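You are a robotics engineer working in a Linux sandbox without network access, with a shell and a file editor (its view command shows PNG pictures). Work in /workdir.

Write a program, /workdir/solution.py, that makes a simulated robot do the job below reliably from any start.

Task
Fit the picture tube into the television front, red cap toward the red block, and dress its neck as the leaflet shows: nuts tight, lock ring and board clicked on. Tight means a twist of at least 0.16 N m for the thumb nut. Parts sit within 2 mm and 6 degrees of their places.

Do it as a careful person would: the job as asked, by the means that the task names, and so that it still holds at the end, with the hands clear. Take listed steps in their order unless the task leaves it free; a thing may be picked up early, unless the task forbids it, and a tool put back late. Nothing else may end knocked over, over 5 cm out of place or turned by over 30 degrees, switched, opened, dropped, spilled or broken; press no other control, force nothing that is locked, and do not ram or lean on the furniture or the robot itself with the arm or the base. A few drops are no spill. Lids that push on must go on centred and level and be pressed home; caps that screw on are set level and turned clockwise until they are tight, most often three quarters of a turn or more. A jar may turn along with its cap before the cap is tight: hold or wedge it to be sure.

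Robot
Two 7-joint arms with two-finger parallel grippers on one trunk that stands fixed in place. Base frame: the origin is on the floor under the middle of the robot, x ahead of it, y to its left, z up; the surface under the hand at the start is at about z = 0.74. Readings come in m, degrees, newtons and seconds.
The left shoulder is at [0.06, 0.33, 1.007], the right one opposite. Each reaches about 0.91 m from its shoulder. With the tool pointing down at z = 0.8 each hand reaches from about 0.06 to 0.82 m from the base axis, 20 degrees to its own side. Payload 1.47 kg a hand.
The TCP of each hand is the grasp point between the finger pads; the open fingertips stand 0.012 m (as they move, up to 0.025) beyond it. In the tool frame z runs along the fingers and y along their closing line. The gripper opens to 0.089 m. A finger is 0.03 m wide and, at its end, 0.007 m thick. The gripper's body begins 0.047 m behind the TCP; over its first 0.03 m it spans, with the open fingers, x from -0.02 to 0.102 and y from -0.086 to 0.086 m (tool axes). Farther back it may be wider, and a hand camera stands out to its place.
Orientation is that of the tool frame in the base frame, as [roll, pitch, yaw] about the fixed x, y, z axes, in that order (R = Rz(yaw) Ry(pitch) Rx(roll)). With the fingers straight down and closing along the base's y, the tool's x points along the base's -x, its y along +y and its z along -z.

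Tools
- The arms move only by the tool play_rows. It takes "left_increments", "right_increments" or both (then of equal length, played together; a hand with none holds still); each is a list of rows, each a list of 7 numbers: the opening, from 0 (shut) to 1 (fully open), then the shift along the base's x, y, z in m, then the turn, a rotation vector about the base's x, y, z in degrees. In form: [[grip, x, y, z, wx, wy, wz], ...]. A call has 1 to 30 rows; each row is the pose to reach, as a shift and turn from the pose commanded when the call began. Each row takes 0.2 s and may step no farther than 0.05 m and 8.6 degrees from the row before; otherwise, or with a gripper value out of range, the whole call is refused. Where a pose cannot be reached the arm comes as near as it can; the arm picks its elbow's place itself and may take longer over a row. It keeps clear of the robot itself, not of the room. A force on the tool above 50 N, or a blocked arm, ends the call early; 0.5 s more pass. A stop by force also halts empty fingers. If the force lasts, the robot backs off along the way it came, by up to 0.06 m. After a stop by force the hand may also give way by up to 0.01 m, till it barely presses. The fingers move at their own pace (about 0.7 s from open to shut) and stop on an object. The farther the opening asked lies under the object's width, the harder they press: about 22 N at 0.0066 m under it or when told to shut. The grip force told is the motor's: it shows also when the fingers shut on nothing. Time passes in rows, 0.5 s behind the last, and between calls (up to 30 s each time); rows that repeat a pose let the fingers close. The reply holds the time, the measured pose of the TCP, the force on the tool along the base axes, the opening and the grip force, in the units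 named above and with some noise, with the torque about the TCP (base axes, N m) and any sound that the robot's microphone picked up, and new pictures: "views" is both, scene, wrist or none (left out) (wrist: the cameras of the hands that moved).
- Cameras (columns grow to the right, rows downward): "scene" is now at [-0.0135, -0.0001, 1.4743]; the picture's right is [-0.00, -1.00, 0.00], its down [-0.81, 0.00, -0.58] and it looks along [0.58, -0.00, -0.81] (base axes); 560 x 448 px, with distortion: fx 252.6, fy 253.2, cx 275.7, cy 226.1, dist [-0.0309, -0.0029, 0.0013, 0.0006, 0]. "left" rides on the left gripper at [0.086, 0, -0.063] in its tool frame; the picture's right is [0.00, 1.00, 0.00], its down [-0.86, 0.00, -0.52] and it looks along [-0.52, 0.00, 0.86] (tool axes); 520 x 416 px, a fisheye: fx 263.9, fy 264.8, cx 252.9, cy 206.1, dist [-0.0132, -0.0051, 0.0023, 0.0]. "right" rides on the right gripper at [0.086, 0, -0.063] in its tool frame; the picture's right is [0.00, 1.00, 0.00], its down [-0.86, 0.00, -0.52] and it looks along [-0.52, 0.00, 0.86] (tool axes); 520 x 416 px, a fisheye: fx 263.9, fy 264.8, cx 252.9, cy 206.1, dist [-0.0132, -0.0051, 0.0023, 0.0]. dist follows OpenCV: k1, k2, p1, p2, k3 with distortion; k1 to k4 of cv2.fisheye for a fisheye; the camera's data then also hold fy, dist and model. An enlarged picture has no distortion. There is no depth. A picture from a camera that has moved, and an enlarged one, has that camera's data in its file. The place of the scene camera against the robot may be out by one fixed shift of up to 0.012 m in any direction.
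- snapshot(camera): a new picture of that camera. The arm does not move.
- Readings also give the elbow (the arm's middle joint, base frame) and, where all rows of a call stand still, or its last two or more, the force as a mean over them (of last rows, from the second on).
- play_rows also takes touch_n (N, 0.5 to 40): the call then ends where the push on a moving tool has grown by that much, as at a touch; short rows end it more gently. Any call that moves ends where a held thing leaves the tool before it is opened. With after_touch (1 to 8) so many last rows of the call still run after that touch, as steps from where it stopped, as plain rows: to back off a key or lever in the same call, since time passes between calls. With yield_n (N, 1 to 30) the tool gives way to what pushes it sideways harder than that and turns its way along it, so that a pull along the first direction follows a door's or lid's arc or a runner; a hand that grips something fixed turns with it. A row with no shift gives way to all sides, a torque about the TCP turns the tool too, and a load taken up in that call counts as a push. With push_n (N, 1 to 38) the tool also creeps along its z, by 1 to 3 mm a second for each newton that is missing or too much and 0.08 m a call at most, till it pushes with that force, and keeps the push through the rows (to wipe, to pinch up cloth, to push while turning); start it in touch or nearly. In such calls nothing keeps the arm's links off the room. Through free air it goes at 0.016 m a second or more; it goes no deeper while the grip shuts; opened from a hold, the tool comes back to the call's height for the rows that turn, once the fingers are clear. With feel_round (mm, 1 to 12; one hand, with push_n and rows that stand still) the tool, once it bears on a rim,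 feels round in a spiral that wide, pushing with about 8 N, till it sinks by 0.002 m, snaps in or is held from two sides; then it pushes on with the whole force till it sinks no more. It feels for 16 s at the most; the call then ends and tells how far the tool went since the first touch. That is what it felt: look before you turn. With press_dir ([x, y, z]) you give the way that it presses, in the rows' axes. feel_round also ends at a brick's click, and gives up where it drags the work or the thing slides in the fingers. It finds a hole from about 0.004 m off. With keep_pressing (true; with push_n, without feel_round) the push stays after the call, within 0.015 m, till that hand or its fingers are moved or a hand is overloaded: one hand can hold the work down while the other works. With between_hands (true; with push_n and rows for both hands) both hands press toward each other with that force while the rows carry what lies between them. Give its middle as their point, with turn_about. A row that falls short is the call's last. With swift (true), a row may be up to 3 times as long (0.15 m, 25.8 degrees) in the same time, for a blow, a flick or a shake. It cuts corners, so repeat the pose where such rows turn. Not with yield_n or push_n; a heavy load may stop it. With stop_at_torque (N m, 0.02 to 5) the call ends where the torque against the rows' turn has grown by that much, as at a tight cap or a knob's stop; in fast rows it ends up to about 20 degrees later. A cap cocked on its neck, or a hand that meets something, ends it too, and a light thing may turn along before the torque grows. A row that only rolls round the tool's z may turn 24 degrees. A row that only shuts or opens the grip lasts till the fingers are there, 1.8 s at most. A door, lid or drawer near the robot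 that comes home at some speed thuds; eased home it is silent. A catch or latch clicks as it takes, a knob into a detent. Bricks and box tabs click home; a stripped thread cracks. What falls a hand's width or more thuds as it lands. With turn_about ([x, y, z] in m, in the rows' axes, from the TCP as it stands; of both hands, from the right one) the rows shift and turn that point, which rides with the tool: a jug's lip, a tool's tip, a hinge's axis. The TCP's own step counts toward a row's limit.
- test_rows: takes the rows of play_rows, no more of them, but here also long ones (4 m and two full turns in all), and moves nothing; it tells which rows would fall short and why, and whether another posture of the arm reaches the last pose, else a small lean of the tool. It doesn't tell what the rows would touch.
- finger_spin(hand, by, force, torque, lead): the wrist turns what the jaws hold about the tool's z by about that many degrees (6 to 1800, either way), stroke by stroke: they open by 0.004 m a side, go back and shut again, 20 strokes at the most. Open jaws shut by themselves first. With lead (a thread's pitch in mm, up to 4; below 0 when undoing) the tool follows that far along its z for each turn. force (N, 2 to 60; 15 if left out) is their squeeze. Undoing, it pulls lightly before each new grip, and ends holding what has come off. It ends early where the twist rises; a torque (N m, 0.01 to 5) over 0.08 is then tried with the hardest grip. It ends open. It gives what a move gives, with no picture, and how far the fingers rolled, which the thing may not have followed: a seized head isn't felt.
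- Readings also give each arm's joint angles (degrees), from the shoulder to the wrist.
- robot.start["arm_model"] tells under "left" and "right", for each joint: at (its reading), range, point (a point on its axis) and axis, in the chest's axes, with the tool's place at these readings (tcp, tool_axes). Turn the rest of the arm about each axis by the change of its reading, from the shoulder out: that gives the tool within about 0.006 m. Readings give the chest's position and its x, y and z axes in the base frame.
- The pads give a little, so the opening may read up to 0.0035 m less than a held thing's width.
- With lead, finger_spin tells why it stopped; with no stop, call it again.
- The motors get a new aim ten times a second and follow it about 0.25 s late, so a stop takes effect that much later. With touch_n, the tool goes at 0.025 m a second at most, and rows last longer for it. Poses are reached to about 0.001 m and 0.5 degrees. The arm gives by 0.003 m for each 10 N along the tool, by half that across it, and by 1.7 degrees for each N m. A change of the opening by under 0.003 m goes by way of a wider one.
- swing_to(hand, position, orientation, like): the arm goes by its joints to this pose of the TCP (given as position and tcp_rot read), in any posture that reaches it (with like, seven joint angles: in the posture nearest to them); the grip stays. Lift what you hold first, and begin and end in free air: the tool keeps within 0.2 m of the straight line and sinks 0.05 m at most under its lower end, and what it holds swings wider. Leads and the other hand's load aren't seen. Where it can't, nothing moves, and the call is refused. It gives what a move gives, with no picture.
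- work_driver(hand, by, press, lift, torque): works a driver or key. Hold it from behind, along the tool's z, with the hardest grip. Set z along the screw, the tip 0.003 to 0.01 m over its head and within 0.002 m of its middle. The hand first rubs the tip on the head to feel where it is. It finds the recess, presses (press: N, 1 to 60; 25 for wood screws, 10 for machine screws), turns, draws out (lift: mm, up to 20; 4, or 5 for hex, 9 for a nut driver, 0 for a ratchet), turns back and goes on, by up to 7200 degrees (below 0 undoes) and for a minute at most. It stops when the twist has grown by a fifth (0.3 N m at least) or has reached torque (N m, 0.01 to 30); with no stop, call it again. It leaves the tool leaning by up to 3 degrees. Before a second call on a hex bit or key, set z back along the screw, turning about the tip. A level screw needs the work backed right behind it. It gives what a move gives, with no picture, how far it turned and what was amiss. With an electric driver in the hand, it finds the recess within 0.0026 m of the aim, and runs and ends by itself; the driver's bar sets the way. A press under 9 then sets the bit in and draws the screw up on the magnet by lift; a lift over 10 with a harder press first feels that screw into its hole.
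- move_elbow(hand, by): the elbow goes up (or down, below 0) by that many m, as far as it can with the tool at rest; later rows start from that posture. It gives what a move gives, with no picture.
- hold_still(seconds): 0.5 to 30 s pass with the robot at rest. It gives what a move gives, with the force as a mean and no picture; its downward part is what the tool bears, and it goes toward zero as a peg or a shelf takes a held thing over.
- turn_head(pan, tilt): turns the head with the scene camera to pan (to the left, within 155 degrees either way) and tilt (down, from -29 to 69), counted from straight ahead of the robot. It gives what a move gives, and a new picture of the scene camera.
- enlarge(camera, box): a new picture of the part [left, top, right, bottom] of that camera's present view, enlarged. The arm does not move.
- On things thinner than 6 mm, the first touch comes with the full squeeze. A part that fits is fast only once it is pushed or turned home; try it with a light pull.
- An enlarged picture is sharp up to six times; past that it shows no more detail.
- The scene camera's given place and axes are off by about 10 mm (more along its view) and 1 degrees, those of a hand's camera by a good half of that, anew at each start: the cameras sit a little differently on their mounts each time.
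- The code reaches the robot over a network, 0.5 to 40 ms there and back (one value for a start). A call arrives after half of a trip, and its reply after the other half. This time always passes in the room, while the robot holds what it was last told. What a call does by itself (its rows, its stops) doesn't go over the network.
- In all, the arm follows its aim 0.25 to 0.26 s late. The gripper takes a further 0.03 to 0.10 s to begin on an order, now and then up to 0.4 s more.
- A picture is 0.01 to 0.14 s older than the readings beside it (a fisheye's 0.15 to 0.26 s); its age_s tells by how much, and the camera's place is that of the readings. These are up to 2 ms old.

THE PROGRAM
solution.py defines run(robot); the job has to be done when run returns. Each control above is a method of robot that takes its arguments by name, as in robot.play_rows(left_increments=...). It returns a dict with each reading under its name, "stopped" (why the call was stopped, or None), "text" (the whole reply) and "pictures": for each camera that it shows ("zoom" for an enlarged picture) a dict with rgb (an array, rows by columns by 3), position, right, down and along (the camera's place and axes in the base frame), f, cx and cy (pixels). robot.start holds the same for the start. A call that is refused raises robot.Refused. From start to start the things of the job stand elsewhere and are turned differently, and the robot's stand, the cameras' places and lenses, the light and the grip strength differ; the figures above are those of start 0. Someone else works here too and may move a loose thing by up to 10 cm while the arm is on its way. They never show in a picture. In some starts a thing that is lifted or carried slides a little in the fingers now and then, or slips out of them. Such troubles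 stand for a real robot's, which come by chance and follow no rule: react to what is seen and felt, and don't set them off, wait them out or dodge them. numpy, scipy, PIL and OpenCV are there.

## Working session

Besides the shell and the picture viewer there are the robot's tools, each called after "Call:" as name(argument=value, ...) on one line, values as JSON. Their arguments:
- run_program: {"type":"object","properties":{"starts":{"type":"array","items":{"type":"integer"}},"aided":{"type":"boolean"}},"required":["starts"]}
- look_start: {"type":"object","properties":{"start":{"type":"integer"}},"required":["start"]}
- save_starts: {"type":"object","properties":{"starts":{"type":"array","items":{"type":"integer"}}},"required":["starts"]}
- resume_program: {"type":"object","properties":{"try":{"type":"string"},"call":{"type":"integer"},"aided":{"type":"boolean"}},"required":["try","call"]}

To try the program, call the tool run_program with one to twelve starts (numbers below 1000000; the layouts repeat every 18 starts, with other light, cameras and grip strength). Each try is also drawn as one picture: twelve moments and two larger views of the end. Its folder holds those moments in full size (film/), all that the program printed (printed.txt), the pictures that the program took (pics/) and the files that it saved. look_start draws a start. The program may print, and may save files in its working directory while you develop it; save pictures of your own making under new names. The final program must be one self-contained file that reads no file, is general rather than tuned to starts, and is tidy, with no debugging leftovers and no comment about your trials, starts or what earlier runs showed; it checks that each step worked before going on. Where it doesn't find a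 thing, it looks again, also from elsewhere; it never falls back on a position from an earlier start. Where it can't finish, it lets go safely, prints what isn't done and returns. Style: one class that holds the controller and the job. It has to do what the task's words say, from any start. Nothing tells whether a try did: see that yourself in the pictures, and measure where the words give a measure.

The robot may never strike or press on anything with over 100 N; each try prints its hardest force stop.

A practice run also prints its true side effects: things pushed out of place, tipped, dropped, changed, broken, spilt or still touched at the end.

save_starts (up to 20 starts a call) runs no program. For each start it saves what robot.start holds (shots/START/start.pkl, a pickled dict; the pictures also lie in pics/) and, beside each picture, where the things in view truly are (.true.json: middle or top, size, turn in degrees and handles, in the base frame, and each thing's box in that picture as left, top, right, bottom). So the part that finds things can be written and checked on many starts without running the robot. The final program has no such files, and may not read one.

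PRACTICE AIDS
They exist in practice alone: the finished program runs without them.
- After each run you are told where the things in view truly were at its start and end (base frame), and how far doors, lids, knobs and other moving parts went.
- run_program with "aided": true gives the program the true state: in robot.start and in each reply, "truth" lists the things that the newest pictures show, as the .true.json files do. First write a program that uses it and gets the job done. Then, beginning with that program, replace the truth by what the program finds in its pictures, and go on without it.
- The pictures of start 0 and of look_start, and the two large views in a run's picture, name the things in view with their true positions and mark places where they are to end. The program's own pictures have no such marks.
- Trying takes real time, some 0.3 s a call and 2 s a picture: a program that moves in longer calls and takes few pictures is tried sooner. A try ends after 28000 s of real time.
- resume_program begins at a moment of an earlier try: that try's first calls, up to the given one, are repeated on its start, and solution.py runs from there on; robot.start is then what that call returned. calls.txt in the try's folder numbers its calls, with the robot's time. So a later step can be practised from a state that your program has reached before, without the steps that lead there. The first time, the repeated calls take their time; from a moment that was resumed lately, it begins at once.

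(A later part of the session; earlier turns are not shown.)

```bash
cd /workdir; cat src/40_move.py
```

```text
    # ---- Moving the hands

    def tool(self, hand):
        return frame(*self.state[f"{hand}_position"], *self.state[f"{hand}_tcp_rot"][::-1])

    def width(self, hand):
        return self.state[f"{hand}_grip_width"] / MM

    def play(self, hand, poses, **options):
        """Leads a hand through the poses. Returns why it stopped early, or None."""
        for first in range(0, len(poses), 30):
            batch, start = poses[first:first + 30], self.aim[hand]
            rows, turned = [], np.zeros(3)
            for pose in batch:
                turn = turn_vector(pose @ inv(start))
                turned = min(turn, turn - 360 * unit(turn), key=lambda each: norm(each - turned))
                rows.append(np.r_[self.opening[hand] / FULL_OPENING, pose[:3, 3] - start[:3, 3], turned].tolist())
            self.state = self.robot.play_rows(**{f"{hand}_increments": rows}, **options)
            self.clicked |= any(sound in str(self.state.get("heard")) for sound in ("snap", "click"))
            distance, angle = gap(self.tool(hand), batch[-1])
            if self.state["stopped"] or distance > 10 or angle > 4:
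                self.aim[hand] = self.tool(hand)
                return self.state["stopped"] or "the arm fell short"
            self.aim[hand] = batch[-1]
        return None

    def move(self, hand, goal, step=10.0, rest=0, **options):
        return self.play(hand, between(self.aim[hand], goal, step, 5.0) + [goal] * rest, **options)

    def set_grip(self, hand, opening):
        self.opening[hand] = min(opening, FULL_OPENING)
        self.play(hand, [self.aim[hand]] * (3 if opening == 0 else 1))

    def descend(self, hand, goals, force):
        """Goes slowly through the goals until the tool is pushed back with that force. Returns whether it was."""
        self.aim[hand] = self.tool(hand)
        last_stretch = shifted(goals[-1], z=min(0.006, (self.aim[hand][2, 3] - goals[-1][2, 3]) / 2))
        stops = [self.aim[hand], *goals[:-1], last_stretch]
        poses = [pose for start, goal in pairwise(stops) for pose in between(start, goal, 2.5, 2.0)]
        return bool(self.play(hand, poses + between(last_stretch, goals[-1], 1.0) + [goals[-1]], touch_n=force))

    def twist(self, hand, pose):
        """How far the camera's side is turned from facing away from the shoulder; the last joint follows this."""
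        return wrap(heading(pose[:, 0]) - heading(pose[:3, 3] - self.shoulder[hand]))

    def spare_reach(self, hand, pose):
        """How much farther out (mm) the arm could hold this pose."""
        wrist = pose[:3, 3] - 0.247 * pose[:3, 2] - self.shoulder[hand]
        return (np.sqrt(max(0.649 ** 2 - wrist[2] ** 2, 0)) + 0.076 - norm(wrist[:2])) / MM

    def within_reach(self, hand, pose, spare=8.0):
        outward = unit(pose[:2, 3] - self.shoulder[hand][:2])
        return shifted(pose, *outward * min(0, self.spare_reach(hand, pose) - spare) * MM)

    def obstacles(self, without=None):
        """Points on everything that stands on the table."""
        things = [(FRONT, self.front)] + [(thing.kind, thing.pose) for thing in self.loose if thing is not without]
        things += [(kind, self.front @ seat) for kind, seat in self.fitted if kind is TUBE]
        shapes = [np.vstack([kind.edges[::3]] + [arc(*solid, step=6) for solid in kind.solids]) for kind, _ in things]
        return np.vstack([apply(pose, shape[:, :3] * MM) for shape, (_, pose) in zip(shapes, things)])

    def room(self, pose, boxes, obstacles):
        """The room (mm) that boxes in the tool frame leave to the obstacles, and to the leaflet behind the mat."""
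        local = apply(inv(pose), obstacles[norm(obstacles[:, :2] - pose[:2, 3], axis=1) < 0.22]) / MM
        outside = np.maximum(boxes[:, :1] - local, local - boxes[:, 1:])
        distance = norm(np.maximum(outside, 0), axis=-1) + np.minimum(outside.max(-1), 0)
        corners = apply(pose, np.stack([boxes[:, pick, range(3)] for pick in product((0, 1), repeat=3)]) * MM)
        height = corners[..., 2] - self.front[2, 3]
        behind = np.maximum(self.mat[:, 0].max() + 0.02 + 0.25 * height - corners[..., 0], height - 0.28)
        return distance.min(initial=100), behind.min() / MM

    def park(self, hand):
        home = frame(0.3, 0.47 * HANDS[hand], TABLE + 0.33) @ FLIP
        if gap(self.aim[hand], home)[0] > 20:
            self.travel(hand, home)

    def travel(self, hand, goal):
        """Goes up, across at a height that clears everything, and down to the goal. Returns why it stopped."""
        start = self.aim[hand]
        wrist = self.state[f"{hand}_joint angles"][6] * HANDS[hand]
        bearing = [heading(pose[:3, 3] - self.shoulder[hand]) for pose in (start, goal)]
        spin = self.twist(hand, goal) - wrist - wrap(self.twist(hand, start) - wrist) + bearing[1] - bearing[0]
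        boxes = self.hand_boxes(max(self.opening[hand], self.width(hand)))
        if self.load and self.load.hand == hand:
            shape = self.load.thing.kind.edges[:, :3]
            points = apply(self.load.pose, np.vstack([shape, shape * [1, 1, 0]]) * MM) / MM
            boxes = np.vstack([boxes, [[points.min(0), points.max(0)]]])
        obstacles = self.obstacles(self.load and self.load.thing)
        lowest = max(start[2, 3], goal[2, 3])
        for height in np.arange(lowest, max(lowest, TABLE + 0.33) + 0.02, 0.02):
            up, over = (self.within_reach(hand, shifted(pose, z=height - pose[2, 3])) for pose in (start, goal))
            across = between(up, over, spin=spin)
            if self.mat is None or all(min(self.room(pose, boxes, obstacles)) > 16 for pose in across):
                break
        rise = between(start, up, 25.0) if gap(start, up)[0] > 2 else []
        sink = between(over, goal, 25.0) if gap(over, goal)[0] > 2 else []
        return self.play(hand, (rise + across if rise else between(start, over, spin=spin)) + sink + [goal] * 3)

    def go(self, hand, goal):
        """Takes a hand to the goal, with the other one out of its way."""
        for other in HANDS.keys() - {hand}:
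            self.park(other)
        return self.travel(hand, goal)

    # ---- Choosing hand and grip

    @staticmethod
    def grip(kind, yaw, lean):
        """The pose of the tool in the frame of the part that it holds."""
        finger = np.sqrt(55 ** 2 - (kind.width / 2 - 9) ** 2) - 30.7
        return frame(*np.array(kind.hold) * MM, yaw, lean) @ frame(z=finger * MM) @ FLIP

    def strain(self, hand, pose, boxes, obstacles, least_room):
        """How awkward a pose is: infinite if the arm cannot hold it, or with less than least_room (mm)."""
        spare, twist = self.spare_reach(hand, pose), abs(self.twist(hand, pose))
        if spare < 8 or twist > 150:
            return np.inf
        room, behind = self.room(pose, boxes, obstacles)
        if room < least_room:
            return np.inf
        return max(0, 35 - spare) / 15 + (twist / 130) ** 4 + max(0, 14 - room) / 3 + max(0, 10 - behind) / 15

    def best_move(self, thing, start, goals, lift):
        """The easiest way for one hand to take a thing from start to one of the goals, coming from lift (mm) above."""
        kind, obstacles = thing.kind, self.obstacles(thing)
        boxes = self.hand_boxes(kind.width + 16)
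        best = SimpleNamespace(cost=np.inf)
        for lean, hand, yaw in product(kind.leans, HANDS, kind.yaws):
            grip = self.grip(kind, yaw, lean)
            cost = abs(lean) / 8 + abs(self.twist(hand, start @ grip) - self.twist(hand, self.aim[hand])) / 500
            if cost < best.cost:
                cost += self.strain(hand, start @ grip, boxes, obstacles, -np.inf)
            for index, goal in enumerate(goals):
                spare = self.spare_reach(hand, shifted(goal @ grip, z=lift * MM)) + kind.play
                if cost < best.cost and spare > 4:
                    total = (cost + max(0, 20 - spare) / 8 + self.strain(hand, goal @ grip, boxes, obstacles, 0)
                             + abs(self.twist(hand, goal @ grip) - self.twist(hand, start @ grip)) / 500)
                    if total < best.cost:
                        best = SimpleNamespace(cost=total, hand=hand, grip=grip, goal=goal, index=index)
        return best

    def free_spots(self, thing, near):
        """Poses in which a thing could be set down on the mat, nearest first."""
        kind, obstacles = thing.kind, self.obstacles(thing)[:, :2]
        places = np.array(list(product(*(np.arange(low, high, 0.025) for low, high in zip(self.mat.min(0), self.mat.max(0))))))
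        for place in sorted(places, key=lambda place: norm(place - near)):
            on_mat = cv2.pointPolygonTest(np.float32(self.mat), place.tolist(), True) > (0.5 * kind.radius + 10) * MM
            nearby = obstacles[norm(obstacles - place, axis=1) < (kind.radius + 30) * MM]
            if on_mat and norm(place - self.front[:2, 3]) > 0.12 and (norm(nearby - place, axis=1) > 0.045).all():
                for yaw in range(0, kind.fits, 45):
                    spot = frame(*place, self.front[2, 3], yaw)
                    outline = apply(spot, kind.edges[::4, :3] * MM)[:, None, :2]
                    if norm(outline - nearby, axis=-1).min(initial=1) > 0.015:
                        yield spot

    def plan(self, thing, seats):
        """How to move a thing to one of its seats, or else to a spot from which the other hand can."""
        lift = thing.kind.entry + HOVER - seats[0][2, 3] / MM
        goals = [self.front @ seat for seat in seats]
        move = self.best_move(thing, thing.pose, goals, lift)
        if move.cost < np.inf:
            move.seat = seats[move.index]
            return move
        relays = []
        for spot in self.free_spots(thing, self.front[:2, 3] * [0.7, 0.5]):
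            move = self.best_move(thing, thing.pose, [spot], HOVER)
            if move.cost < np.inf:
                move.cost, move.seat = move.cost + self.best_move(thing, spot, goals, lift).cost, None
                relays += [move] if move.cost < np.inf else []
            if len(relays) == 25:
                break
        if not relays:
            raise RuntimeError(f"no hand can bring the {thing.kind.name} to its place")
        return min(relays, key=lambda move: move.cost)
```

```bash
cd /workdir; cat src/50_job.py
```

```text
    # ---- Finding the things

    def set_up(self):
        """Finds the mat and the front, then each hand camera's true place on its mount, then the loose parts."""
        for hand in HANDS:
            self.park(hand)
        view = self.overview()
        mask = cv2.morphologyEx(np.uint8(self.colours(view.rgb, 1)["mat"]), cv2.MORPH_OPEN, np.ones((7, 7)))
        outlines = cv2.findContours(mask, cv2.RETR_EXTERNAL, cv2.CHAIN_APPROX_SIMPLE)[0]
        if not outlines:
            raise RuntimeError("the mat is not to be seen")
        pixels = cv2.boxPoints(cv2.minAreaRect(max(outlines, key=cv2.contourArea)))
        rays = np.c_[pixels - view.centre, np.full(4, view.focal)] * (view.pose[2, 3] - TABLE) / view.focal
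        self.mat = apply(view.pose, rays)[:, :2]
        self.front = self.search(view, FRONT, 1)[0].pose
        seen_at = self.front[:3, 3].copy()
        self.survey(view)
        self.calibrate("right")
        self.scene_shift = self.front[:3, 3] - seen_at
        self.mat += self.scene_shift[:2]
        for thing in self.loose:
            thing.pose = shifted(thing.pose, *self.scene_shift)
        self.calibrate("left")

    def search(self, view, kind, count):
        """Up to count loose parts of a kind that a view of the mat and its surroundings shows."""
        middle = frame(*self.mat.mean(0), self.front[2, 3] + kind.rest * MM)
        found = self.detect(view, kind, middle, np.ptp(self.mat, axis=0) / 2 / MM + 120, count=count + 5)
        taken = [project(view, (self.front @ seat)[:3, 3]) for fitted, seat in self.fitted if fitted is kind]
        self.note_search(view, kind, found)
        return [SimpleNamespace(kind=kind, pose=pose) for pose, score in found if score > 0.9
                and all(norm(project(view, pose[:3, 3]) - pixel) > 15 for pixel in taken)][:count]

    def survey(self, view):
        kinds = [kind for kind, _ in self.todo]
        self.loose = [thing for kind in {kind.name: kind for kind in kinds}.values()
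                      for thing in self.search(view, kind, sum(other is kind for other in kinds))]

    def find(self, kind):
        """A loose part of that kind."""
        for attempt in range(2):
            things = [thing for thing in self.loose if thing.kind is kind]
            if things:
                return things[0]
            if attempt == 0:
                for hand in HANDS:
                    self.park(hand)
                self.survey(self.overview())
        raise RuntimeError(f"the {kind.name} is not to be found")

    def calibrate(self, hand):
        """Looks at the front from several sides and solves for the camera's mount and the front's pose together."""
        for _ in range(3):
            sightings, guess = [], self.front
            for twist, lean, roll, aside in CALIBRATION_VIEWS:
                stand = frame(*guess[:3, 3], heading(guess[:3, 3] - self.shoulder[hand]) + twist, lean, roll)
                self.go(hand, self.within_reach(hand, stand @ frame(0, aside * MM, 0.24) @ FLIP, 20))
                self.play(hand, [self.aim[hand]] * 2)
                reach = 15 if sightings else 45
                view = self.photograph(hand, apply(guess, FRONT.edges[:, :3] * MM), reach)
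                greens = 3 * np.maximum(view.rgb[..., [1, 1, 1]] - view.rgb[..., :1], 0)
                pose = self.detect(view, FRONT, guess, reach + 15)[0][0]
                pose = self.fit(SimpleNamespace(**vars(view) | {"rgb": greens}), SILHOUETTE, pose, FREE)[0]
                pose, share = self.fit(view, FRONT, pose, FREE)
                self.note(view, FRONT, guess, 0, pose, share, pose, share, pose)
                if share > 0.75:
                    sightings.append((view, self.match(view, FRONT, pose, 2)))
                    guess = frame(*pose[:3, 3], heading(pose[:, 0]))

            def mounted(change):
                return nudged(self.mount[hand], change[:6])

            def errors(change):
                return 3 * np.concatenate([
                    self.misfit(view, view.pose @ inv(view.tool @ mounted(change)) @ nudged(guess, change[6:]), pairs)
                    for view, pairs in sightings])

            self.front = guess
            if len(sightings) >= len(CALIBRATION_VIEWS) - 1:
                change = solve(errors, np.diag([10, 10, 10, 1, 1, 1, 20, 20, 10, 0, 0, 5.0]), 15)
                self.note_calibration(hand, change, errors(change) / 3, nudged(guess, change[6:]))
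                if np.mean(np.abs(errors(change)) < 3) > 0.85:
                    self.mount[hand], self.front = mounted(change), nudged(guess, change[6:])
                    return
        raise RuntimeError(f"the {hand} camera gives no clear view of the front")

    def track_front(self, hand, near=(0, 0)):
        """Measures the front anew by the stretch of its rim near a place in it: it slides easily.

        The rim shows several parallel edges, so the fit is begun from places an edge's width apart.
        """
        rim = RIM.edges[norm(RIM.edges[:, :2] - near, axis=1) < 135, :3]
        for reach, turn in ((12, 8), (110, 45)):
            view = self.photograph(hand, apply(self.front, rim * MM), reach)
            starts = [self.front, self.detect(view, RIM, self.front, reach, turn, max(1.6, reach / 40))[0][0]]
            fits = [self.fit(view, RIM, start @ frame(x * MM, y * MM), LEVEL)
                    for start in starts for x, y in product((-2.5, 0, 2.5), repeat=2)]
            pose, share = max(fits, key=lambda fit: fit[1] - min(0.1, 0.02 * gap(fit[0], self.front)[0]))
            self.note(view, RIM, self.front, 0, pose, share, pose, share, pose)
            if share > 0.55:
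                self.front = self.fit(view, RIM, pose, LEVEL)[0]
                return view
        raise RuntimeError("the television front is not to be seen")

    def measure_neck(self, hand):
        """Finds where the tube stands in the front; its ears have some play on the studs."""
        seat, offsets = frame(z=STEPS[0][1][2] * MM), []
        for twist in (-45, 45):
            yaw = heading(self.front[:3, 3] - self.shoulder[hand]) + twist
            self.go(hand, self.within_reach(hand, frame(*self.front[:3, 3] + 0.235 * UP, yaw) @ FLIP))
            view = self.track_front(hand)
            tube, share = self.fit(view, TUBE, self.front @ seat, LEVEL)
            offsets += [(inv(self.front @ seat) @ tube)[:3, 3] / MM] if share > 0.4 else []
        if not offsets:
            raise RuntimeError("the tube is not to be seen in the front")
        self.note_neck(offsets)
        self.neck = np.mean(offsets, axis=0)

    # ---- Handling a part

    def approach(self, thing, seats):
        """Brings a hand over a thing and measures it there. Returns the planned move, or None if it is gone."""
        kind, seen_by = thing.kind, None
        for _ in range(4):
            move = self.plan(thing, seats)
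            above = self.above(thing, move)
            distance, angle = gap(self.aim[move.hand], above)
            if seen_by == move.hand and distance < 22 and angle < 25:
                return move
            self.opening[move.hand] = kind.width + 16
            self.go(move.hand, above)
            pose = self.look(move.hand, kind, thing.pose, 28)
            if pose is None:
                self.loose = [other for other in self.loose if other is not thing]
                return None
            thing.pose, seen_by = pose, move.hand
        return None

    def above(self, thing, move):
        """The pose from which the hand sees a thing well, with the fingertips over it and over the neck it is on."""
        kind = thing.kind
        top = thing.pose[2, 3] + (kind.height + 25) * MM
        if self.fitted and norm(thing.pose[:2, 3] - self.front[:2, 3]) < 0.03:
            top = max(top, self.front[2, 3] + (NECK_TOP + 12) * MM)
        return self.within_reach(move.hand, shifted(thing.pose @ move.grip, z=top - thing.pose[2, 3] - kind.hold[2] * MM))

    def holds(self, hand, kind):
        return -4 < self.width(hand) - kind.width < 2.5

    def pick(self, thing, move):
        """Grips a thing and lifts it clear. Returns whether it is in the hand."""
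        hand, kind = move.hand, thing.kind
        goal, above = thing.pose @ move.grip, self.above(thing, move)
        self.move(hand, above)
        self.move(hand, shifted(goal, z=(kind.height - kind.hold[2] + 4) * MM), 5.0, rest=1)
        self.descend(hand, [shifted(goal, z=(kind.height - kind.hold[2] + 1) * MM), goal], 4.0)
        if gap(self.tool(hand), goal)[0] < 2.5:
            self.set_grip(hand, 0)
            if self.holds(hand, kind):
                self.load = SimpleNamespace(hand=hand, thing=thing, pose=inv(move.grip))
                self.load.pose[[0, 2], 3] = (inv(self.tool(hand)) @ thing.pose)[[0, 2], 3]
                self.move(hand, self.within_reach(hand, shifted(goal, z=min(above[2, 3] - goal[2, 3], 0.04))), 6.0)
                if self.holds(hand, kind):
                    return True
        self.release(hand, kind, above)
        return False

    def release(self, hand, kind, above):
        self.load = None
        self.set_grip(hand, kind.width + 16)
        start = self.aim[hand]
        straight = shifted(start, z=max(0.0, above[2, 3] - start[2, 3]) * 0.6)
        self.play(hand, between(start, straight, 12.0) + between(straight, above, 12.0) + [above] * 3)

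    def check_load(self):
        """Measures how the part sits in the fingers. Returns whether it can be fitted as it sits."""
        hand, kind = self.load.hand, self.load.thing.kind
        if not self.holds(hand, kind):
            return False
        tool = self.tool(hand)
        pose = self.look(hand, kind, tool @ self.load.pose, 9, 12, 0.2)
        if pose is None:
            return False
        self.note_load(self.load.pose, inv(tool) @ pose)
        self.load.pose = inv(tool) @ pose
        return True

    def set_down(self, spot=None):
        """Puts the load on the mat, at a free spot nearby if none is given."""
        hand, thing, grip = self.load.hand, self.load.thing, inv(self.load.pose)
        if spot is None:
            boxes, obstacles = self.hand_boxes(thing.kind.width + 16), self.obstacles(thing)
            spots = (free @ frame(yaw=yaw) for free in self.free_spots(thing, self.tool(hand)[:2, 3])
                     for yaw in range(0, 360, thing.kind.fits))
            spot = next((each for each in spots if self.strain(hand, each @ grip, boxes, obstacles, 10) < 1), None)
        if spot is not None and not self.travel(hand, shifted(spot @ grip, z=0.02)):
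            self.descend(hand, [shifted(spot @ grip, z=-0.004)], 3.0)
        thing.pose = self.tool(hand) @ self.load.pose
        thing.pose = frame(*thing.pose[:2, 3], self.front[2, 3], heading(thing.pose[:, 0]))
        self.release(hand, thing.kind, self.above(thing, SimpleNamespace(hand=hand, grip=grip)))

    def insert(self, seat):
        """Lowers the load onto its seat and presses it home. Returns whether it got there."""
        hand, kind = self.load.hand, self.load.thing.kind
        height = seat[2, 3] / MM

        def tool_at(level, aside=0.0):
            return self.front @ shifted(seat, 0, aside * MM, (level - height) * MM) @ inv(self.load.pose)

        def hover():
            return self.within_reach(hand, tool_at(kind.entry + HOVER), 4)

        self.travel(hand, hover())
        for _ in range(4):
            if not self.check_load():
                return False
            self.track_front(hand, seat[:2, 3] / MM)
            if gap(self.aim[hand], hover())[0] > 8:
                self.travel(hand, hover())
                continue
            self.move(hand, hover(), 4.0)
            self.move(hand, self.within_reach(hand, tool_at(kind.entry + 3), 4), 2.5, rest=2)
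            if kind is COIL:
                way = [tool_at(level, -1.2) for level in (140, height + 12)]
            else:
                way = [tool_at(kind.entry + 1.5)]
            self.clicked = False
            overshoot = 0 if kind.drop else 2 + 0.35 * kind.press
            self.descend(hand, way + [tool_at(height - overshoot)], kind.press)
            left = (inv(self.front @ seat) @ self.tool(hand) @ self.load.pose)[2, 3] / MM
            self.note_insert(kind, left)
            if self.holds(hand, kind) and (self.clicked if kind.snaps else left < 1.5):
                return True
            self.play(hand, between(self.aim[hand], tool_at(kind.entry - 30 if kind is COIL else kind.entry), 5.0))
            self.move(hand, hover(), 5.0, rest=3)
        return False

    def tighten(self, hand, grip_pose):
        """Turns the nut in the fingers down its stud, stroke by stroke. Returns whether it came tight."""
        boxes, obstacles = self.hand_boxes(NUT.width + 10), self.obstacles()

        def turned(angle, down=0.0):
            return shifted(grip_pose @ frame(yaw=-angle), z=-down * MM)

        def last_free(way):
            angle = 0
            while (abs(self.twist(hand, grip_pose) + angle + way) < 155
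                   and self.room(turned(angle + way, 5), boxes, obstacles)[0] > 5):
                angle += way
            return angle

        first, last = last_free(30), last_free(-30)
        first = min(first, last + 210)
        angle, total, snug, tight = 0, 0.0, False, 0
        while tight < 2 and total < 9 * 360 and first > last:
            down = min(0.3 + total / 360, 5.3)
            self.opening[hand] = NUT.width + 10
            self.play(hand, [self.aim[hand]] + between(self.aim[hand], turned(first, down), 2.0, 22.0, first - angle),
                      swift=True)
            self.aim[hand] = self.tool(hand)
            self.opening[hand] = 0
            span = min(first - last, 60) if snug else first - last
            stroke = between(turned(first, down), turned(first - span, down), turn=3.0 if snug else 8.0, spin=-span)
            stopped = self.play(hand, [self.aim[hand], turned(first, down)] + stroke,
                                stop_at_torque=0.22 if snug else 0.12)
            torque = abs(self.state[f"{hand}_moment"][2])
            angle = first - span / 2 + wrap(heading(self.tool(hand)[:, 0]) - heading(turned(first - span / 2)[:, 0]))
            total += first - angle
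            self.note_stroke(first, angle, total, stopped, torque)
            if not self.holds(hand, NUT):
                return False
            tight += snug and (bool(stopped) or torque > 0.2)
            snug = bool(stopped) or torque > 0.1
        return tight == 2

    def install(self, kind, place):
        """Brings one part of a kind to its place in the front, and checks that it sits there."""
        place = np.add(place, self.neck)
        seat = frame(*place * MM)
        released = shifted(seat, z=kind.drop * MM)
        seats = [released @ frame(yaw=yaw) for yaw in range(0, 360, kind.fits)]
        for _ in range(8):
            thing = self.find(kind)
            move = self.approach(thing, seats)
            if move is None or not self.pick(thing, move):
                continue
            hand = move.hand
            if move.seat is None:
                self.set_down(move.goal)
                continue
            if not self.insert(move.seat):
                if self.holds(hand, kind):
                    self.set_down()
                else:
                    self.load = None
                    self.loose = [other for other in self.loose if other is not thing]
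                continue
            grip = inv(self.load.pose)
            thing.pose = self.front @ shifted(move.seat, z=seat[2, 3] - released[2, 3])
            if kind is NUT:
                self.loose = [other for other in self.loose if other is not thing]
                if not self.tighten(hand, self.front @ move.seat @ grip):
                    raise RuntimeError("a thumb nut does not come tight")
                thing.pose = shifted(thing.pose, z=(NUT_DOWN - place[2]) * MM)
                self.load = None
                self.release(hand, kind, shifted(self.aim[hand], z=0.04))
            else:
                self.release(hand, kind, self.above(thing, SimpleNamespace(hand=hand, grip=grip)))
            pose = self.look(hand, on_neck(kind, place[2]), thing.pose, 6, 15, 0.2)
            self.note_placed(thing.pose, pose)
            self.loose = [other for other in self.loose if other is not thing]
            self.fitted.append((kind, inv(self.front) @ thing.pose))
            return hand
        raise RuntimeError(f"the {kind.name} does not go into its place")

    def run(self):
        try:
            self.set_up()
            while self.todo:
                kind, place = self.todo[0]
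                hand = self.install(kind, place)
                self.todo.pop(0)
                if kind is NUT and self.todo[0][0] is not NUT:
                    self.measure_neck(hand)
        except (RuntimeError, self.robot.Refused) as problem:
            print(f"Stopped: {problem}. Not done: {', '.join(kind.name for kind, _ in self.todo)}.")
            if self.load:
                self.set_down()
        for hand in HANDS:
            self.park(hand)


def run(robot):
    TelevisionAssembler(robot).run()
```

```bash
cd /workdir; cat src/90_dev.py; cat x1.py; cat off2.py
```

```text
# ======== development only ========
import pickle, time, traceback, os
def _d(p): return '%.1f %.1f %.1f y%.1f t%.1f'%(*(p[:3,3]*1000),heading(p[:,0]),tilt(p))
def _r(a,b):
    q=inv(a)@b; return '(%.2f %.2f %.2f y%.1f t%.1f)'%(*(q[:3,3]*1000),heading(q[:,0]),tilt(q))
class Dev(TelevisionAssembler):
    n=0
    def p(s,*a):
        with open('log.txt','a') as f: print('%6.1f'%s.state['t'],*a,file=f)
    def note(s,view,kind,guess,score,kept,ks,free,fs,pose):
        s.n+=1
        s.p('  see#%d'%s.n,kind.name,'sc %.2f'%score,'kept',_r(guess,kept),'%.2f'%ks,'free',_r(kept,free),'%.2f'%fs,'FREE' if pose is free else '','@',_d(pose))
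        v=dict(vars(view)); v['rgb']=cv2.imencode('.png',np.uint8(view.rgb+.5))[1]
        with open('views.pkl','ab') as f: pickle.dump(dict(n=s.n,view=v,kind=kind.name,rim=kind is RIM,solids=kind.solids,guess=guess,pose=pose,t=s.state['t'],held=bool(s.load)),f)
    def note_search(s,view,kind,found):
        s.p('  search',kind.name,' | '.join('%.2f %.0f %.0f'%(sc,*p[:2,3]*1000) for p,sc in found[:6]))
        if view.tool is None and not hasattr(view,'saved'):
            view.saved=1; cv2.imwrite('top_%d.jpg'%s.state['t'],np.uint8(view.rgb[...,::-1]))
    def note_calibration(s,hand,c,e,front): s.p('calib',hand,np.round(c[:6],2),'rms %.2f in %.2f'%(np.median(abs(e))*1.48,np.mean(abs(e)<1)),_d(front))
    def note_neck(s,o): s.p('neck',np.round(o,2).tolist())
    def note_load(s,a,b): s.p('  load change',_r(a,b),'w %.1f'%s.width(s.load.hand),'F',s.state[s.load.hand+'_finger_force'])
    def note_insert(s,k,left): s.p('  insert',k.name,'left %.2f'%left,'clicked',s.clicked)
    def note_stroke(s,a,b,t,st,tq):
        if st or tq>0.07: s.p('  stroke %.0f->%.0f total %.0f'%(a,b,t),bool(st),tq)
    def note_placed(s,a,b): s.p('  PLACED',None if b is None else _r(a,b))
    def plan(s,thing,seats):
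        t=time.process_time(); m=super().plan(thing,seats)
        s.p('plan',thing.kind.name,m.hand,'cost %.2f'%m.cost,'tw %.0f>%.0f'%(s.twist(m.hand,thing.pose@m.grip),s.twist(m.hand,m.goal@m.grip)),'lean %.0f'%tilt(m.grip),'RELAY '+_d(m.goal) if m.seat is None else '','%.1fs'%(time.process_time()-t)); return m
    def play(s,hand,poses,**o):
        r=super().play(hand,poses,**o); st=s.state; e=(s.tool(hand)[:3,3]-poses[-1][:3,3])*1000
        line='%s n%d %s at %s err %s F %s M %s w %.1f J7 %.0f %s %s'%(hand,len(poses),o or '',_d(s.tool(hand)),np.round(e,1),st[hand+'_force'],st[hand+'_moment'],s.width(hand),st[hand+'_joint angles'][6],st.get('heard') or '',(r or '')[:110])
        with open('moves.txt','a') as f: f.write('%6.1f %s\n'%(st['t'],line))
        if st.get('heard') or (r and 'asked' not in r): s.p('  !!',line)
        return r
    def install(s,kind,place):
        s.p('=====',kind.name,place); return super().install(kind,place)
def run(robot):
    d=Dev(robot)
    if 'ONLY' in globals(): ONLY(d)
    try: d.run()
    except Exception: traceback.print_exc()
    d.p('end; cpu %.0f'%time.process_time())
def ONLY(d):
    import types
    d.k=0
    def tighten(self, hand, grip_pose):
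        self.k+=1
        boxes, obstacles = self.hand_boxes(NUT.width + 10), self.obstacles()
        def turned(angle, down=0.0): return shifted(grip_pose @ frame(yaw=-angle), z=-down * MM)
        def last_free(way):
            angle = 0
            while (abs(self.twist(hand, grip_pose) + angle + way) < 155 and self.room(turned(angle + way, 5), boxes, obstacles)[0] > 5): angle += way
            return angle
        first, last = last_free(30), last_free(-30)
        first = min(first, last + 240)
        S=SimpleNamespace(angle=0,total=0.0)
        def down(): return min(0.3 + S.total / 360, 5.3)
        def M(): return self.state[f'{hand}_moment'][2]
        def back():
            S.d=down()
            self.opening[hand] = NUT.width + 10
            self.play(hand, [self.aim[hand]] + between(self.aim[hand], turned(first, S.d), 2.0, 22.0, first - S.angle), swift=True)
            self.set_grip(hand,0); S.angle=first
        def turn(span,rate,rest=0,**o):
            a=S.angle
            st=self.play(hand,between(turned(a,S.d),turned(a-span,S.d),turn=rate,spin=-span)+[turned(a-span,S.d)]*rest,**o)
            S.angle=a-span/2+wrap(heading(self.tool(hand)[:,0])-heading(turned(a-span/2)[:,0])) if st else a-span
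            S.total+=a-S.angle
            return st
        while S.total<1950:
            back(); st=turn(min(first-last,2000-S.total),16.0 if self.k%2 else 22.0,stop_at_torque=0.15,swift=True)
            if st or abs(M())>0.07: self.p('  fast total %.0f'%S.total,st and st[:20],M())
        if self.k in (1,3):
            out=[]
            back()
            while S.total<2700:
                if S.angle-10<last: back(); out.append('|')
                turn(10,5.0); out.append('%.0f:%.2f'%(S.total,M()))
                if M()>0.24: break
            self.p('  steps',' '.join(out))
        else:
            for i in range(6):
                back(); st=turn(first-last,8.0 if self.k==2 else 4.0,stop_at_torque=0.2)
                self.p('  slow total %.0f'%S.total,st and st[:20],M())
                if st or M()>0.2: break
        for r in range(2):
            out=[]; back(); out.append('grip %.2f w %.1f'%(M(),self.width(hand)))
            for i in range(12):
                turn(5,5.0); out.append('%.2f'%M())
                if M()>0.26 and i>3: break
            self.p('  verify',' '.join(out),'w %.1f'%self.width(hand))
        return True
    d.tighten=types.MethodType(tighten,d)
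import pickle,sys,time,numpy as np,cv2
from meas import sheet
exec(''.join(open('src/'+f).read() for f in['10_head.py','20_parts.py','30_see.py','40_move.py','50_job.py']))
np.set_printoptions(precision=2,suppress=True,linewidth=200)
A=TelevisionAssembler.__new__(TelevisionAssembler)
def _d(p): return '%.1f %.1f %.1f y%.1f t%.1f'%(*(p[:3,3]*1000),heading(p[:,0]),tilt(p))
def _r(a,b):
    q=inv(a)@b; return '(%.2f %.2f %.2f y%.1f t%.1f)'%(*(q[:3,3]*1000),heading(q[:,0]),tilt(q))
def note(view,kind,guess,score,kept,ks,free,fs,pose): print('   ',kind.name,'sc %.2f'%score,'kept',_r(guess,kept),'%.2f'%ks,'free',_r(kept,free),'%.2f'%fs,'FREE' if pose is free else '','@',_d(pose))
A.note=note
KINDS={k.name:k for k in[FRONT,TUBE,NUT,COIL,YOKE,*MAGNETS,SPACER,LOCK,BOARD]}
def views(run):
    out={}
    with open(f'runs/{run}/views.pkl','rb') as f:
        while True:
            try: d=pickle.load(f)
            except EOFError: break
            v=SimpleNamespace(**d['view']); v.rgb=np.float32(cv2.imdecode(v.rgb,1)); d['view']=v; d['kind']=RIM if d['rim'] else KINDS.get(d['kind']); d['kind']=SimpleNamespace(**vars(d['kind'])|{'solids':d['solids']}) if 'solids' in d else d['kind']; out[d['n']]=SimpleNamespace(**d)
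    return out
def draw(v,kind,pose,text='',W=520):
    S=W/max(v.rgb.shape[:2])
    im=cv2.resize(np.uint8(255*(v.rgb/255)**0.7),None,fx=S,fy=S,interpolation=cv2.INTER_AREA)
    m=A.match(v,kind,pose,2.5) if pose is not None and kind is not None else None
    if m is not None:
        for q,o,w in zip(project(v,apply(pose,m.points)),m.offset,m.weight):
            q=(q+0.5)*S-0.5
            cv2.circle(im,(int(q[0]*16),int(q[1]*16)),16,(0,255,0) if abs(o)<1.2 and w>0.2 else (255,0,255),-1,cv2.LINE_AA,4)
    cv2.putText(im,text,(5,18),0,0.55,(255,255,0),2)
    return im
if __name__=='__main__':
    W=int(sys.argv[1]); ims=[]
    for a in sys.argv[2:]:
        run,idx=a.split(':'); V=views(run)
        for part_ in idx.split(','):
            lo,*hi=map(int,part_.split('-'))
            for i in range(lo,(hi or [lo])[0]+1): ims.append(draw(V[i].view,V[i].kind,V[i].pose,f'{run[4:]} {i}',W))
    sheet(ims,1560//W)
```

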